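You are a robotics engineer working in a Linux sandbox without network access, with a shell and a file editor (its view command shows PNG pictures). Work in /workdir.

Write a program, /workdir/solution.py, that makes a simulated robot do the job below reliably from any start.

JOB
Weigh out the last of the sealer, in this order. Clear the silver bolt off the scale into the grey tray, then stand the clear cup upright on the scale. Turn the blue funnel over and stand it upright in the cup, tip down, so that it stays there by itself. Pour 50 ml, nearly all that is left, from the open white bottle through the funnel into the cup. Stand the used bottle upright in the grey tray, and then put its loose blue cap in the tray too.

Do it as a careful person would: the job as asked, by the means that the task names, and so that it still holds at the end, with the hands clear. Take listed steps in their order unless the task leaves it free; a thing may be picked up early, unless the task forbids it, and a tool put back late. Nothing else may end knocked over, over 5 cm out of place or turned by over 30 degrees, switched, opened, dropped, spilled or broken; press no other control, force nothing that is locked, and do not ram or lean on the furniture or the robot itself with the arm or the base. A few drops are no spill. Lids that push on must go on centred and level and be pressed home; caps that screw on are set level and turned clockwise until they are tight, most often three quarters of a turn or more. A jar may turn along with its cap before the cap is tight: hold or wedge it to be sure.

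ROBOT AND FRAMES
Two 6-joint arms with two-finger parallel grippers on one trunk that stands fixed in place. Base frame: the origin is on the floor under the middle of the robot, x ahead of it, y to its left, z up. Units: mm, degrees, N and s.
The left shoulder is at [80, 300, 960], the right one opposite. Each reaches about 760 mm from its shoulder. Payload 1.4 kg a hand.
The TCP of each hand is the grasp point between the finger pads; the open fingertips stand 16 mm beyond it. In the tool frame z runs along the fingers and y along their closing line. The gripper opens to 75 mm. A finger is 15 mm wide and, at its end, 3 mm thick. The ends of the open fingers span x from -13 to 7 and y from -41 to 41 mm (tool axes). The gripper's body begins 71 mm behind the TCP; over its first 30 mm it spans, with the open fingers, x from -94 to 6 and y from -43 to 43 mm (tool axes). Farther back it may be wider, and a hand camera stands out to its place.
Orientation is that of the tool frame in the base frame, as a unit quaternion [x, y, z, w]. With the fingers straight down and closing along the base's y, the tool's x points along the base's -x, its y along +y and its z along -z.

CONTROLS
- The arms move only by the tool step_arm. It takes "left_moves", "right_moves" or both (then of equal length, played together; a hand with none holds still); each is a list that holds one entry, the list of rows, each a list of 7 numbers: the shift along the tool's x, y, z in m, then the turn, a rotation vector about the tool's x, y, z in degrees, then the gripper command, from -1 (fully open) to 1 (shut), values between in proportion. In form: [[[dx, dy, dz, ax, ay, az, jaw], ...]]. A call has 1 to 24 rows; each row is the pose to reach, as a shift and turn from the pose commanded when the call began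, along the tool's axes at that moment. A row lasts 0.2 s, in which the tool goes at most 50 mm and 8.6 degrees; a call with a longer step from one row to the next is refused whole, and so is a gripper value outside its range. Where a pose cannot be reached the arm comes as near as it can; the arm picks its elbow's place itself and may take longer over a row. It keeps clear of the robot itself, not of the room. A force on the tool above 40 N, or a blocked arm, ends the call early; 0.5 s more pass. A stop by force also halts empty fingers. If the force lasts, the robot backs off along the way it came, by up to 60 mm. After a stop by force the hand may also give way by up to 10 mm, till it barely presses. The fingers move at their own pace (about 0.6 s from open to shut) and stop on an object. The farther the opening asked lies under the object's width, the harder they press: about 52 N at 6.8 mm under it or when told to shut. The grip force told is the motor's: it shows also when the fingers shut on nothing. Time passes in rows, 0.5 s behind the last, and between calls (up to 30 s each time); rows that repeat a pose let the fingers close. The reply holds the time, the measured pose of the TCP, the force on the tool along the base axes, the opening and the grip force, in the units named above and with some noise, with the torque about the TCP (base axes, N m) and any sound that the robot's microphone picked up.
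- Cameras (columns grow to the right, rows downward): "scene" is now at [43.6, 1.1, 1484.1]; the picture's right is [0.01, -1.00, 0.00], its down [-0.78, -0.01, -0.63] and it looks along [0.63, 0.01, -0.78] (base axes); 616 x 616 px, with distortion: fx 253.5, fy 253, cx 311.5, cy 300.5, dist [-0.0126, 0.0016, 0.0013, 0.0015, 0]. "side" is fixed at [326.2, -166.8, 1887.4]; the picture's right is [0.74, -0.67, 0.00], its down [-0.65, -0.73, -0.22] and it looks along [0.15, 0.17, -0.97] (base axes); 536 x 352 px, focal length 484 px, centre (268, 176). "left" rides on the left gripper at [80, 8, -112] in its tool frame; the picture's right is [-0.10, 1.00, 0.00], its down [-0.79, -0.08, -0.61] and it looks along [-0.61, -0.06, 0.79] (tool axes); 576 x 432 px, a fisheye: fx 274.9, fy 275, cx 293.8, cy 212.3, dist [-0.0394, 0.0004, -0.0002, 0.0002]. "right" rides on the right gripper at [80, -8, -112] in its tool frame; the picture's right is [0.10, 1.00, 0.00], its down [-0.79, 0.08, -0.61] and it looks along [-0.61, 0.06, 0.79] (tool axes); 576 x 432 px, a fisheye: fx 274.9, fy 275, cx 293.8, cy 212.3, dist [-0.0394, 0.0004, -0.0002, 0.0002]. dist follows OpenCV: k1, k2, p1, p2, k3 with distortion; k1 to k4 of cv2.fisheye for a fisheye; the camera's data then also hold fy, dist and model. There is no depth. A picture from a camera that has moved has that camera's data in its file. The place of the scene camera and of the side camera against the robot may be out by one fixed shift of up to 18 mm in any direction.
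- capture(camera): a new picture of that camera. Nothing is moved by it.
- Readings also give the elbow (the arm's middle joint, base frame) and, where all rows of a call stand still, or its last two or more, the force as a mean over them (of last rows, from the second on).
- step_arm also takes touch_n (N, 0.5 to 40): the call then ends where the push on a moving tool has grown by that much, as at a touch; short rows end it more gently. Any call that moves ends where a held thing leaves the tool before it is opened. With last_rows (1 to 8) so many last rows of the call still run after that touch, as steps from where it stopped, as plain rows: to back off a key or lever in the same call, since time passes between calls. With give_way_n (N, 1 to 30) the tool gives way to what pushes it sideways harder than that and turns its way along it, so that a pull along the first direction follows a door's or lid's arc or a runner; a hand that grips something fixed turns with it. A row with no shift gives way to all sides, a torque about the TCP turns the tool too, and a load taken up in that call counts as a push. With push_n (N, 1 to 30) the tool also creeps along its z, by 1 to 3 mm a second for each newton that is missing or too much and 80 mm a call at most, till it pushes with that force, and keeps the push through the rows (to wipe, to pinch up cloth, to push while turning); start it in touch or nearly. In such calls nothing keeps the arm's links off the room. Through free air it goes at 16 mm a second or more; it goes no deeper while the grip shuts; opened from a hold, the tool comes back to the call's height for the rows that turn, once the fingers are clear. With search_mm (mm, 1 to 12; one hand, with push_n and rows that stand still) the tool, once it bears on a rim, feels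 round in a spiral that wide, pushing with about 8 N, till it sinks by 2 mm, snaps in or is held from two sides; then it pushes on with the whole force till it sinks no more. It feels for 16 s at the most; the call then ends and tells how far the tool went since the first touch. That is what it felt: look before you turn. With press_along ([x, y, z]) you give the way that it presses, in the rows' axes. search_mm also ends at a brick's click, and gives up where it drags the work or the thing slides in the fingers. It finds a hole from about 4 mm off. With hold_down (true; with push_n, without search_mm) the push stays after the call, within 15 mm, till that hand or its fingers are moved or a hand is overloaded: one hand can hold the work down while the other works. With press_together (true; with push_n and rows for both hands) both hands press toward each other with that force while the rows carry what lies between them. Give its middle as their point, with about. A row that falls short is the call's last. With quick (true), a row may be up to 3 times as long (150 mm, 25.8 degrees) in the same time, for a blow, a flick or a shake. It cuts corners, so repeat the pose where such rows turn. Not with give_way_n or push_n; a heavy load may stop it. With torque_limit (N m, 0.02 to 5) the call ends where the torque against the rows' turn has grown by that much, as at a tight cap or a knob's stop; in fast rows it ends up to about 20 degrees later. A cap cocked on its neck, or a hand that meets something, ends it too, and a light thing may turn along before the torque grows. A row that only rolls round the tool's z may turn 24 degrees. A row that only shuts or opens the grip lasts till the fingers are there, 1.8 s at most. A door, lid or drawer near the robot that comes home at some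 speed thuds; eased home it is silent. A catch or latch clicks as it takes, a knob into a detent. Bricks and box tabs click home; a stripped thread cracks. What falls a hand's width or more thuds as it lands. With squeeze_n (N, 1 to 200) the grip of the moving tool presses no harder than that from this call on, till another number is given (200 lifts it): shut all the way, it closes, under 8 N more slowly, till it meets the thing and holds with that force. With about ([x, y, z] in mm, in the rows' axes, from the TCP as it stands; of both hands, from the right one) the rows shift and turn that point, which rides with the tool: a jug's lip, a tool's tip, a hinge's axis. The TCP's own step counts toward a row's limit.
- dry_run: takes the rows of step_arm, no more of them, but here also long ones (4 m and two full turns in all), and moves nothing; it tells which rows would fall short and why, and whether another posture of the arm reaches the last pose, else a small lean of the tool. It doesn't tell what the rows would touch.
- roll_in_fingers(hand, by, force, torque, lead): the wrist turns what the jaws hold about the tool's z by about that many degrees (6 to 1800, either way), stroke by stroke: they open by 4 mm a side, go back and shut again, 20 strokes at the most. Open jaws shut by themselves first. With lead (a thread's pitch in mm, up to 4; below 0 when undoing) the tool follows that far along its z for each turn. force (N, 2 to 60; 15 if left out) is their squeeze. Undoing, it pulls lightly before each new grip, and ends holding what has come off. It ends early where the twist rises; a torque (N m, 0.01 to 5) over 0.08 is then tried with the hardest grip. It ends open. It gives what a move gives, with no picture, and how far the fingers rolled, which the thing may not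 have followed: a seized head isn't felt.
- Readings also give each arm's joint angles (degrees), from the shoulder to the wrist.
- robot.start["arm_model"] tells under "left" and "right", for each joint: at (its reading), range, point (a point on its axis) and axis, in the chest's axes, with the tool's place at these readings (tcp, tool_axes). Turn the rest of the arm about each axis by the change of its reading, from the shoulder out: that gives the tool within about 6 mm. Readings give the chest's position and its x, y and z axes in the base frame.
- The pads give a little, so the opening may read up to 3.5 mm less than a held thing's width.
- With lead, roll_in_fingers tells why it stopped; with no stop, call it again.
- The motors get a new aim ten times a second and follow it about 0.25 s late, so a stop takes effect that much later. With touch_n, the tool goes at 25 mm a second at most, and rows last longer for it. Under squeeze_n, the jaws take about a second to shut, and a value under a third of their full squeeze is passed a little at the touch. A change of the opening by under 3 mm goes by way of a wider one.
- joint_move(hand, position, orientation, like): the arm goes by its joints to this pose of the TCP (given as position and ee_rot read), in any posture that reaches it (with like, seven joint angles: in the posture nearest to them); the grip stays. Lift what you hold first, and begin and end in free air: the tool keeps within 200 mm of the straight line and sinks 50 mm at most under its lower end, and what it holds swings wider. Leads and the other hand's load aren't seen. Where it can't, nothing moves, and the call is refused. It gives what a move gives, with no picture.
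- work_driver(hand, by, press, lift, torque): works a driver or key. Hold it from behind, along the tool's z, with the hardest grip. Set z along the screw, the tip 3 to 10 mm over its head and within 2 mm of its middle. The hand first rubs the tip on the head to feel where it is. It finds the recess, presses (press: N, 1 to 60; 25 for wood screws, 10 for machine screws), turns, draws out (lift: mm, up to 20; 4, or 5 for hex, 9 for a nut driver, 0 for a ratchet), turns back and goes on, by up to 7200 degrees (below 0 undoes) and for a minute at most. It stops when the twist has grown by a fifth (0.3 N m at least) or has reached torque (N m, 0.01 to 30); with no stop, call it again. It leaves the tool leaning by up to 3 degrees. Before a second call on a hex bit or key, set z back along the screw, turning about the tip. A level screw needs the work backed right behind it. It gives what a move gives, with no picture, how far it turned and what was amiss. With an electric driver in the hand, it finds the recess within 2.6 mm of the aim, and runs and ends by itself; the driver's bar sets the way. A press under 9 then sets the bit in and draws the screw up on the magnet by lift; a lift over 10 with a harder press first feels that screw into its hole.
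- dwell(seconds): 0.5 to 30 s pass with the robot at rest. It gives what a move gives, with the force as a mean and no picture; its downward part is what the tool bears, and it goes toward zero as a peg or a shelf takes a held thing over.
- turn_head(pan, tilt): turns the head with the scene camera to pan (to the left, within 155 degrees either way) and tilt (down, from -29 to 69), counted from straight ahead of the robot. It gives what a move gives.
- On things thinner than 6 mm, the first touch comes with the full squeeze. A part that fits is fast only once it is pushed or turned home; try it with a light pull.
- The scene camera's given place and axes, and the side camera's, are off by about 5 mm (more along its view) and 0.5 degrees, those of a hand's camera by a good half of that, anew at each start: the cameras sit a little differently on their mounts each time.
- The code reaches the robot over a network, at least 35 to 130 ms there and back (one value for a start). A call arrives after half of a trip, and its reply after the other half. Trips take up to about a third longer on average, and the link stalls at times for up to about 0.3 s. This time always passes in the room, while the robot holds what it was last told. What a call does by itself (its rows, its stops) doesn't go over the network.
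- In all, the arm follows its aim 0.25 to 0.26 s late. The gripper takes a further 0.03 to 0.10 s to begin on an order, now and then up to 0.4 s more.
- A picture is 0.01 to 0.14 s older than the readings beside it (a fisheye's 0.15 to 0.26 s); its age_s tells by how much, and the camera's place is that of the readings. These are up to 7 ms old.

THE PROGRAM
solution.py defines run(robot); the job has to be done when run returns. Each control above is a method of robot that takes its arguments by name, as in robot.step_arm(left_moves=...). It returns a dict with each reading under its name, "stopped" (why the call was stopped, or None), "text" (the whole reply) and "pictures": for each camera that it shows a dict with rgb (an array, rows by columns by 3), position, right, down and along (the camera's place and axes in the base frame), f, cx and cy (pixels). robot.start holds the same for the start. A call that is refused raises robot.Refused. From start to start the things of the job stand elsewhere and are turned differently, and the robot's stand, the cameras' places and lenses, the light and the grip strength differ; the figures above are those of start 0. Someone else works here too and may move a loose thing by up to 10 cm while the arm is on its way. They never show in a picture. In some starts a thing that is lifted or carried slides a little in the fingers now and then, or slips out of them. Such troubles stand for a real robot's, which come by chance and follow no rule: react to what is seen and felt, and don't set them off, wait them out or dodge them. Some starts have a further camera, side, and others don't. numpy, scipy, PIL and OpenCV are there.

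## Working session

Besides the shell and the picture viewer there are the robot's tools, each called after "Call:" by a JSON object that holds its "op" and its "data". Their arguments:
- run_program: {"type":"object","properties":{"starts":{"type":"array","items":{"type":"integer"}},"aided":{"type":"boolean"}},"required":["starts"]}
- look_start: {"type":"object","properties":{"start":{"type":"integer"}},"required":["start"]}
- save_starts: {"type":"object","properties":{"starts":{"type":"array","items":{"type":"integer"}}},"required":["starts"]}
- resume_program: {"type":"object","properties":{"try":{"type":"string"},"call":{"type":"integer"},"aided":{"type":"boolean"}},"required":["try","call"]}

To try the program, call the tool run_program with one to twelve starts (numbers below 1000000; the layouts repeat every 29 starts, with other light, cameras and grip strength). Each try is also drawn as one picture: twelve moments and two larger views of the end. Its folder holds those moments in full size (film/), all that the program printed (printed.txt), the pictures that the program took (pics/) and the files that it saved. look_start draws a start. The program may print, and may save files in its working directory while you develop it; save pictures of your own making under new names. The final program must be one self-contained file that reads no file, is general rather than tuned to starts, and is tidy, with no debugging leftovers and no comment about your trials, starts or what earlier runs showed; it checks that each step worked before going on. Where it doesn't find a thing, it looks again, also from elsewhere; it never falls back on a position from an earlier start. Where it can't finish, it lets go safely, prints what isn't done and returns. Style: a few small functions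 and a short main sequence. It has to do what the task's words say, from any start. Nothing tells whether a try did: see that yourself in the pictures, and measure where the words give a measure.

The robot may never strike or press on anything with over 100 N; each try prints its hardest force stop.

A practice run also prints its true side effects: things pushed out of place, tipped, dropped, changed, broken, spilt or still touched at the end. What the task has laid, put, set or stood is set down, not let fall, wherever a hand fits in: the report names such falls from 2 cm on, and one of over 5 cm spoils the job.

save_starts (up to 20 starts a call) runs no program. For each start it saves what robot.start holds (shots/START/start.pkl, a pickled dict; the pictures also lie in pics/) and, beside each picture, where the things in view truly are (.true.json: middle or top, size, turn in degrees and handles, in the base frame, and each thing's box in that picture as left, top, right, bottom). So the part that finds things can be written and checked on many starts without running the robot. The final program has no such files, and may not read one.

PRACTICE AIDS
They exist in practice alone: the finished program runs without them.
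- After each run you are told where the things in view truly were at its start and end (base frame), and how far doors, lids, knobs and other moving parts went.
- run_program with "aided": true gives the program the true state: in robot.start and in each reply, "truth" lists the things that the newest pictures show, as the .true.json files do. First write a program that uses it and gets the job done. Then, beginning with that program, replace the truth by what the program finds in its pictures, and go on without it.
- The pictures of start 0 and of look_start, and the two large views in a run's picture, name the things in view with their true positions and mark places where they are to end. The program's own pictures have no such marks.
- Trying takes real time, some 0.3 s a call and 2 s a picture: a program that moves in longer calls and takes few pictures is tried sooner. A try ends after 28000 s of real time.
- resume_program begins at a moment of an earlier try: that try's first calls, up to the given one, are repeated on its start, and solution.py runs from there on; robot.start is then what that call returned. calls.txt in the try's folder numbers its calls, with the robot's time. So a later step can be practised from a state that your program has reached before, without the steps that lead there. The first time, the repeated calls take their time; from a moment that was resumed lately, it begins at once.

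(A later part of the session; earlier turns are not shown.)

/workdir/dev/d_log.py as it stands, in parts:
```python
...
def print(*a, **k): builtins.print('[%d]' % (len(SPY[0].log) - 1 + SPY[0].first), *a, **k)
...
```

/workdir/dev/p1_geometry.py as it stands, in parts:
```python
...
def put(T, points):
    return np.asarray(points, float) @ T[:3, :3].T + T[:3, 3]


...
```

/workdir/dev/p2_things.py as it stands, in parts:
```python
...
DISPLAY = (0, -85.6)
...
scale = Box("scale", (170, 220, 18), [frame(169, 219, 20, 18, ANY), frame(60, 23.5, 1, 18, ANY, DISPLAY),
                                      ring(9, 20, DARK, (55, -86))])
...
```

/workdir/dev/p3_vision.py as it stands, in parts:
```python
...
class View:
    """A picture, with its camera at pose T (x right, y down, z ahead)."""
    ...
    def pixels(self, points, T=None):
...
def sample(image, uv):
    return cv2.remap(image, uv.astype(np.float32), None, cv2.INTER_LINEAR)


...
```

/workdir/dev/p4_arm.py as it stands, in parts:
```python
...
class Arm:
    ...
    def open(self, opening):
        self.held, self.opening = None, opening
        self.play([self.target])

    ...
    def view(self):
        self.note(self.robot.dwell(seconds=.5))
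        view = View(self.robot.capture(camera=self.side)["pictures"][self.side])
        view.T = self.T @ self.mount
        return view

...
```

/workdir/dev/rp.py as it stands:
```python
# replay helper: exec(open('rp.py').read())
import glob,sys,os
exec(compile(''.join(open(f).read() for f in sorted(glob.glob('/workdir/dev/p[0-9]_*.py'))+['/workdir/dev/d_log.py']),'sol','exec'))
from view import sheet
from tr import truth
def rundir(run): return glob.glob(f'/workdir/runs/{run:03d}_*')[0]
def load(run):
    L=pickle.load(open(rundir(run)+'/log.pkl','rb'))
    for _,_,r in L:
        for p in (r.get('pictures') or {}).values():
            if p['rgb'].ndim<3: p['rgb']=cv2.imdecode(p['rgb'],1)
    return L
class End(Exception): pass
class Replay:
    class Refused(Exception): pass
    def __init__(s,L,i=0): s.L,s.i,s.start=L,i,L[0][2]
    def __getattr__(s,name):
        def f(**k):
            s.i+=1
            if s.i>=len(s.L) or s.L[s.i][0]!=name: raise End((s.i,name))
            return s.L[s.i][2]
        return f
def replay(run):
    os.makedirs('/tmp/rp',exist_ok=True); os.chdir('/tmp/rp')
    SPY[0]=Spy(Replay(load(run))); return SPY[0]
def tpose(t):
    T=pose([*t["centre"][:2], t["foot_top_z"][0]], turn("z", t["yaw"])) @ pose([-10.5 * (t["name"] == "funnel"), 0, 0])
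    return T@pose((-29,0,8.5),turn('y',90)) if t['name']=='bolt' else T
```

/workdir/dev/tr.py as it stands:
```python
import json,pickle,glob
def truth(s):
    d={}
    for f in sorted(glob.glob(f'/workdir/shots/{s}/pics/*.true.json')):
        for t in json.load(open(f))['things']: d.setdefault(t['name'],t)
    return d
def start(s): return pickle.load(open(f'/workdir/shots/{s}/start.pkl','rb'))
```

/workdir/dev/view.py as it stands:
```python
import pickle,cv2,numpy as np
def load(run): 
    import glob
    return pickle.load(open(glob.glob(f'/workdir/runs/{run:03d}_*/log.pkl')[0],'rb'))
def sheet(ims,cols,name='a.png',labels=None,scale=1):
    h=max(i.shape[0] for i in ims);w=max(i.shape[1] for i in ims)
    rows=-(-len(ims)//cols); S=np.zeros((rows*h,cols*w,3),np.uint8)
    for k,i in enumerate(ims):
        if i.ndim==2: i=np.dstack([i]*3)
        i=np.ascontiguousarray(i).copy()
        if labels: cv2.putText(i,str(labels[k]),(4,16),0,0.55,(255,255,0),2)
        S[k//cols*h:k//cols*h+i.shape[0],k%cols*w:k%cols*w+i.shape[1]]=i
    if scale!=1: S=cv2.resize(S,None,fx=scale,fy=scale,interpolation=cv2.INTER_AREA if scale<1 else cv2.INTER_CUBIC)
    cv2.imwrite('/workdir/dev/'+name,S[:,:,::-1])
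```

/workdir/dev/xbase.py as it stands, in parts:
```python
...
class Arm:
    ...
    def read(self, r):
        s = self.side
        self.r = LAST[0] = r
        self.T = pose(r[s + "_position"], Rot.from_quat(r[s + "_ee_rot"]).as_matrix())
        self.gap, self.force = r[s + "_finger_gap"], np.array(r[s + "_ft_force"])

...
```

Call:
{"op": "resume_program", "data": {"try": "006_start3", "call": 160, "aided": true}}

```text
start 3: the program ran to its end; ended at 255 s after 17 calls; force stops 0; side effects: resin tipped; spilled 60 ml or g; resin is still touched; something was spilt; picture: runs/008_start3/film.png
truly, at the start (base frame, mm): bolt middle [544.0, -66.0, 827.0], turned -9.0 degrees; scrap tray middle [562.0, -365.0, 822.0], turned 72.0 degrees; mixing cup middle [360.0, 130.0, 835.0], turned -90.0 degrees; kitchen scale pan top [538.0, 0.0, 818.0], turned -90.0 degrees; funnel middle [500.0, 190.0, 862.0], turned -90.0 degrees; laminate sealer bottle middle [309.0, -224.0, 884.0], turned -108.0 degrees; lid middle [360.0, -80.0, 808.0], turned -90.0 degrees; thick router burr middle [600.0, 415.0, 833.0], turned -90.0 degrees; burr stand middle [600.0, 430.0, 815.0], turned -90.0 degrees; slim router burr middle [600.0, 445.0, 833.0], turned -90.0 degrees; kitchen scale tare button middle [434.0, -55.0, 819.0], slid to -0.0 (shut 0.0, open 2.0); medium router burr middle [600.0, 475.0, 833.0], turned -90.0 degrees; toggle clamp lever middle [679.0, -347.0, 917.0], turned to -0.0 degrees (shut 0.0, open 62.0); kitchen scale middle [520.0, 0.0, 809.0], turned -90.0 degrees; spindle tool middle [740.0, 91.0, 867.0], turned 0.0 degrees; black router burr middle [740.0, -69.0, 850.0], turned 0.0 degrees
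truly, at the end (base frame, mm): bolt middle [564.0, -352.0, 813.0], turned -7.0 degrees; scrap tray middle [560.0, -365.0, 822.0], turned 72.0 degrees; mixing cup middle [530.0, -6.0, 853.0], turned -94.0 degrees; kitchen scale pan top [538.0, 0.0, 818.0], turned -90.0 degrees; funnel middle [526.0, 11.0, 884.0], turned 90.0 degrees; laminate sealer bottle middle [430.0, -261.0, 1093.0], turned 157.0 degrees; lid middle [360.0, -80.0, 808.0], turned -90.0 degrees; toggle clamp lever middle [679.0, -347.0, 917.0], turned to -0.0 degrees (shut 0.0, open 62.0); kitchen scale tare button middle [434.0, -55.0, 819.0], slid to -0.0 (shut 0.0, open 2.0); thick router burr middle [600.0, 415.0, 833.0], turned -90.0 degrees; slim router burr middle [600.0, 445.0, 833.0], turned -90.0 degrees; burr stand middle [600.0, 430.0, 815.0], turned -90.0 degrees; medium router burr middle [600.0, 475.0, 833.0], turned -90.0 degrees; kitchen scale middle [520.0, 0.0, 809.0], turned -90.0 degrees; toggle clamp arm middle [818.0, -347.0, 916.0], turned to 0.0 degrees (shut -1.0, open 100.0); black router burr middle [740.0, -69.0, 850.0], turned 0.0 degrees
truly, parts that move: kitchen scale tare button slides from 0 (shut) to 2 (open) mm: -0 at the start, -0 to -0 on the way, -0 at the end; toggle clamp lever turns from 0 (shut) to 62 (open) degrees: -0 at the start, -0 to -0 on the way, -0 at the end; toggle clamp arm turns from -1 (shut) to 100 (open) degrees: 0 at the start, 0 to 0 on the way, 0 at the end
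[163] look r err [6.2 4.  0.8] [ 0.6 -1.1 -0.7] gap 74.8 sca 0.71/0.4 (3 -2 -0); tra 0.69/0.1 (7 -6 1); fun 0.35/1.0 (5 -12 3) t174/172; bot 0.49/0.5 (5 5 0); cup 0.25/0.9 (3 -2 0)
[166] look r err [7.2 6.7 1.8] [ 1.1 -1.8 -1.2] gap 74.8 sca 0.53/0.4 (3 -2 -0); tra 0.66/0.4 (8 -6 1); fun 0.20/0.5 (4 -12 3) t174/172; bot 0.53/1.0 (6 4 0); cup 0.25/0.6 (3 -2 0)
[170] look r err [6.3 4.2 2.4] [ 1.1 -1.5 -1.2] gap 74.8 sca 0.53/0.4 (3 -2 -0); tra 0.68/0.3 (8 -6 1); fun 0.07/0.2 (4 -12 3) t174/172; bot 0.55/0.5 (6 4 0); cup 0.29/0.5 (3 -2 0)
[177] que: [0.0, 0.01, 0.03]
right_finger_gap: 64.1
right_gripper_force: 29.6
right_joint angles: [31.9, -6.5, 0.0, 133.3, -14.8, 155.6, -114.6]
right_elbow: [52.1, -305.0, 1222.0]
chest position: [0.0, 0.1, 960.0]
chest axes: [[1.0, 0.0, 0.0], [0.0, 1.0, 0.0], [0.0, 0.0, 1.0]]
head pan, tilt: [0.1, 55.0] 125.51488249412311
[177] end cpu 3
```

```bash
cd /workdir/dev; cat > p3b.py <<'E'


# Each digit of the display as one stroke through points xy of a 10 by 10 grid.
DIGITS = ["30 11 03 06 18 39 69 88 96 93 81 60 30", "00 90 50 59 49 17", "07 18 39 69 88 97 85 12 00 90",
          "07 18 39 69 88 86 45 84 92 81 60 30 11 02", "80 89 69 03 02 92", "99 19 04 35 65 84 93 81 60 30 11 02",
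          "88 69 39 18 06 03 11 30 60 81 93 84 65 45 13", "09 99 98 54 30",
          "45 16 18 39 69 88 86 45 14 02 11 30 60 81 92 84 55", "11 30 60 81 93 96 88 69 39 18 06 15 34 54 85"]


@lru_cache(None)
def display_image(grams):
    """What the display shows for a weight, at 3 pixels to the mm; the g is drawn as a lowered 9."""
    text, image = str(grams), np.zeros((264, 660), np.float32)
    signs = [(int(digit), 11.8 * k, 0) for k, digit in enumerate(text)] + [(9, 11.8 * len(text) + 6.4, -3.9)]
    for digit, x, y in signs:
        stroke = np.array([list(point) for point in DIGITS[digit].split()], float) * (.82, 1.41) + (x, y)
        stroke = (stroke - (5.9 * len(text) + 7.1, 4.1)) * (.93 if grams > 99 else 1)
        cv2.polylines(image, [(stroke * (12, -12) + (330, 132)).astype(np.int32)], False, -1, 30)
    return strokes(cv2.GaussianBlur(image, (0, 0), 9)[2::4, 2::4])


def strokes(image):
    """An image with its shading and glare evened out."""
    detail = image - cv2.GaussianBlur(image, (0, 0), 6)
    return detail / np.sqrt(cv2.GaussianBlur(detail ** 2, (0, 0), 18) + 1e-6)


def read_display(view):
    """The grams that the scale shows in a picture, or None where they are not legible."""
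    y, x = np.mgrid[14:-14:-1 / 3, -31:31:1 / 3]
    patch = strokes(sample(view.tones[..., 0], view.pixels(put(scale.T, np.dstack([x, y, 0 * x]) + (*DISPLAY, 18)))))
    fits = np.array([cv2.matchTemplate(patch, display_image(grams), cv2.TM_CCOEFF_NORMED).max() for grams in range(130)])
    return fits
E
cat > r5.py <<'E'
exec(open('rp.py').read()); print=builtins.print
from functools import lru_cache
exec(open('p3b.py').read())
lab7=dict(zip([23,*range(27,145,3)],[42,42,42,42,42,44,46,49,52,57,62,67,69,73,75,76,79,80,82,82,84,85,87,88,89,89,90,91,93,93,94,94,95,95,96,96,97,99,100,101,101]))
lab6={79:12,85:12,89:12,94:12,99:12,111:12,134:12,144:12,153:259,158:42,165:-1,178:-1,193:42,197:42,217:42,256:88,301:95,11:-1,51:0,38:-1,308:-1}
for f,lab in (('views7.pkl',lab7),('views6.pkl',lab6)):
  VS=pickle.load(open(f,'rb')); o=[]
  for n,g in lab.items():
    v=View(VS[n][0]); v.T,scale.T=VS[n][1],VS[n][3]; t0=time.time(); fits=read_display(v); a,b=np.argsort(-fits)[:2]
    o.append('%d:%s%.2f/%d %.3f'%(g,'' if a==g else 'WRONG %d '%a,fits[a],b,fits[a]-fits[b]))
  print(' | '.join(o),time.time()-t0)
sheet([(display_image(g)*50+128).clip(0,255).astype(np.uint8) for g in (12,42,57,69,83,90,101,0)],4,scale=2)
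E
python3 r5.py
```

```text
42:0.65/43 0.101 | 42:0.69/43 0.108 | 42:0.67/43 0.100 | 42:0.67/43 0.099 | 42:0.67/43 0.106 | 44:0.60/84 0.126 | 46:WRONG 45 0.68/46 0.005 | 49:0.69/40 0.040 | 52:0.71/62 0.040 | 57:0.66/67 0.048 | 62:0.73/52 0.000 | 67:WRONG 57 0.73/67 0.009 | 69:WRONG 59 0.74/69 0.007 | 73:0.70/78 0.025 | 75:0.65/76 0.047 | 76:WRONG 75 0.72/76 0.006 | 79:0.70/70 0.035 | 80:0.72/50 0.006 | 82:0.72/52 0.010 | 82:0.71/52 0.008 | 84:0.71/54 0.012 | 85:0.70/55 0.009 | 87:0.71/57 0.013 | 88:0.70/58 0.007 | 89:0.72/59 0.007 | 89:0.72/59 0.004 | 90:0.74/50 0.034 | 91:0.71/61 0.041 | 93:0.72/98 0.030 | 93:0.72/98 0.028 | 94:0.72/64 0.048 | 94:0.71/54 0.040 | 95:0.70/65 0.035 | 95:0.71/65 0.036 | 96:WRONG 95 0.72/96 0.010 | 96:WRONG 95 0.72/96 0.011 | 97:0.71/57 0.045 | 99:0.72/59 0.031 | 100:0.82/109 0.046 | 101:0.81/107 0.093 | 101:0.81/107 0.094 0.10226202011108398
12:0.69/13 0.106 | 12:0.68/22 0.087 | 12:0.62/22 0.048 | 12:0.57/22 0.045 | 12:0.58/22 0.061 | 12:0.72/13 0.088 | 12:0.75/13 0.101 | 12:0.75/13 0.108 | 259:WRONG 109 0.59/100 0.031 | 42:0.65/49 0.101 | -1:WRONG 49 0.12/19 0.006 | -1:WRONG 93 0.18/53 0.005 | 42:0.59/43 0.088 | 42:0.72/43 0.106 | 42:0.72/49 0.106 | 88:0.72/58 0.012 | 95:0.71/65 0.047 | -1:WRONG 42 0.51/49 0.087 | 0:WRONG 110 0.21/104 0.000 | -1:WRONG 0 0.00/1 0.000 | -1:WRONG 0 0.00/1 0.000 0.10436415672302246
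```

View /workdir/dev/a.png

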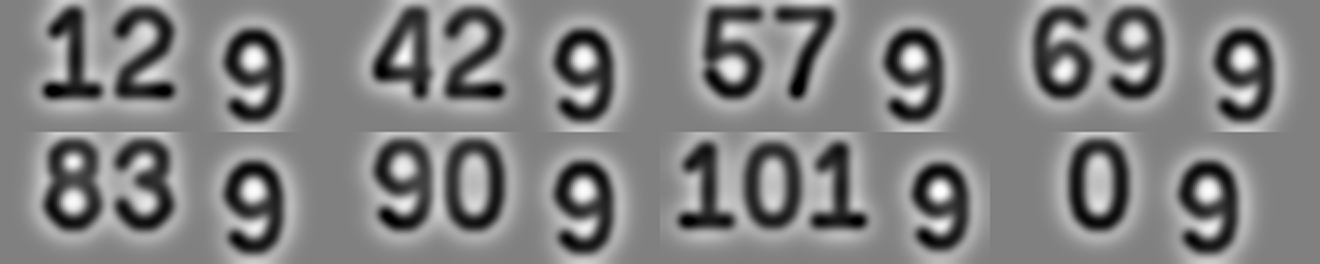

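```bash
cd /workdir/dev; cat > r6.py <<'E'
exec(open('rp.py').read()); print=builtins.print
from functools import lru_cache
exec(open('p3b.py').read())
np.set_printoptions(precision=2)
lab7=dict(zip([23,*range(27,145,3)],[42,42,42,42,42,44,46,49,52,57,62,67,69,73,75,76,79,80,82,82,84,85,87,88,89,89,90,91,93,93,94,94,95,95,96,96,97,99,100,101,101]))
lab6={79:12,111:12,134:12,144:12,158:42,193:42,197:42,217:42,256:88,301:95}
D=[]
y,x=np.mgrid[14:-14:-1/3,-31:31:1/3]
for f,lab in (('views7.pkl',lab7),('views6.pkl',lab6)):
  VS=pickle.load(open(f,'rb'))
  for n,g in lab.items():
    v=View(VS[n][0]); v.T,scale.T=VS[n][1],VS[n][3]
    D.append((g,cv2.remap(v.tones[...,0],v.pixels(put(scale.T,np.dstack([x,y,0*x])+(*DISPLAY,18))).astype(np.float32),None,cv2.INTER_CUBIC)))
pickle.dump(D,open('patches.pkl','wb'))
G=[np.array([list(p) for p in d.split()],float) for d in DIGITS+["11 30 60 81 93 99 97 59 39 18 06 14 33 53 95"]]
def render(g,P):
    pitch,sx,sy,gx,gy,w,bl,k3=P
    text=str(g); W=12*(12*len(text)+22); im=np.zeros((252,W),np.float32)
    for d,x,y in [(int(d),pitch*k,0) for k,d in enumerate(text)]+[(10,pitch*len(text)+gx,gy)]:
        s=(G[d]*(sx,sy)+(x,y)-(pitch/2*len(text)+(gx+9*sx)/2,(9*sy+gy)/2))*(k3 if g>99 else 1)
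        cv2.polylines(im,[(s*(12,-12)+(W/2,126)).round().astype(np.int32)],False,-1,int(round(w)))
    return strokes(cv2.GaussianBlur(cv2.resize(im,None,fx=.25,fy=.25,interpolation=cv2.INTER_AREA),(0,0),bl))
S=[(g,strokes(p)) for g,p in D]
def score(P,d=None):
    R={}; o=[]
    for g,p in S:
        if d is None or d==10 or str(d) in str(g):
            if g not in R: R[g]=render(g,P)
            o.append(cv2.matchTemplate(p,R[g],cv2.TM_CCOEFF_NORMED).max())
    return np.mean(o)
P=np.array([11.8,.82,1.41,6.4,-3.9,30,2.2,.93]); st=np.array([.1,.02,.02,.15,.15,2,.2,.01])
for it in range(3):
    b=score(P)
    for rep in range(2):
      for i in range(8):
        for s in (1,-1):
            while 1:
                Q=P.copy(); Q[i]+=s*st[i]; c=score(Q)
                if c>b: b,P=c,Q
                else: break
    print(b,P,flush=True)
    if it==2: break
    for d in range(11):
        b=score(P,d)
        for i in range(len(G[d])):
            for j in (0,1):
                for s in (1,-1):
                    G[d][i,j]+=s; c=score(P,d) if 0<=G[d][i,j]<=9 else 0
                    if c>b+.0007: b=c
                    else: G[d][i,j]-=s
print([' '.join('%d%d'%tuple(p) for p in g) for g in G])
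R=[render(g,P) for g in range(10,120)]
o=[]
for g,p in S:
    f=np.array([cv2.matchTemplate(p,r,cv2.TM_CCOEFF_NORMED).max() for r in R]); a,b=np.argsort(-f)[:2]
    o.append('%d:%s%.2f/%d %.3f'%(g,'' if a+10==g else 'WRONG %d '%(a+10),f[a],b+10,f[a]-f[b]))
print(' | '.join(o))
sheet([(i*50+128).clip(0,255).astype(np.uint8) for g in (12,42,57,69,93,80) for i in (R[g-10],dict(S)[g])],4,scale=2)
E
time OMP_NUM_THREADS=1 python3 r6.py
```

```text
0.8815932 [12.2   0.92  1.51  6.4  -4.2  30.    2.6   0.92]
0.910096 [12.1   0.94  1.49  6.4  -4.2  28.    2.6   0.93]
0.91198397 [12.1   0.94  1.49  6.4  -4.2  28.    2.6   0.93]
['40 11 13 05 28 39 59 88 96 93 81 50 30', '10 90 50 59 49 17', '17 18 49 59 88 87 85 22 00 90', '17 18 39 69 98 74 45 84 92 81 60 40 11 02', '70 89 79 03 02 92', '99 29 05 35 75 94 93 91 50 30 11 01', '88 69 49 28 17 03 21 40 60 81 93 94 65 35 13', '09 99 99 54 30', '45 16 18 39 69 88 96 55 24 02 11 40 60 91 93 84 55', '11 30 50 81 94 96 88 69 39 28 06 15 24 64 85', '11 20 70 91 93 99 99 59 29 18 06 14 33 63 95']
42:0.89/43 0.108 | 42:0.91/43 0.109 | 42:0.91/43 0.110 | 42:0.91/43 0.105 | 42:0.91/43 0.110 | 44:0.88/64 0.179 | 46:0.90/48 0.045 | 49:0.91/40 0.055 | 52:0.92/62 0.048 | 57:0.91/67 0.065 | 62:0.91/82 0.031 | 67:0.92/57 0.039 | 69:0.92/89 0.040 | 73:0.90/78 0.038 | 75:0.91/76 0.050 | 76:0.92/78 0.048 | 79:0.91/70 0.051 | 80:0.91/30 0.026 | 82:0.92/32 0.023 | 82:0.91/32 0.026 | 84:0.91/34 0.028 | 85:0.92/35 0.027 | 87:0.91/37 0.021 | 88:0.92/83 0.020 | 89:0.92/39 0.026 | 89:0.92/39 0.024 | 90:0.92/99 0.050 | 91:0.91/81 0.076 | 93:0.92/98 0.037 | 93:0.91/98 0.038 | 94:0.92/84 0.068 | 94:0.92/84 0.072 | 95:0.92/96 0.051 | 95:0.92/96 0.044 | 96:0.93/95 0.048 | 96:0.93/95 0.049 | 97:0.91/57 0.068 | 99:0.93/90 0.050 | 100:0.92/109 0.041 | 101:0.92/102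 0.109 | 101:0.93/102 0.110 | 12:0.90/13 0.111 | 12:0.87/13 0.105 | 12:0.92/13 0.106 | 12:0.92/13 0.118 | 42:0.87/43 0.096 | 42:0.81/43 0.096 | 42:0.93/43 0.109 | 42:0.93/43 0.105 | 88:0.93/83 0.022 | 95:0.93/96 0.042
real	0m30.146s
user	0m29.862s
sys	0m0.244s
```

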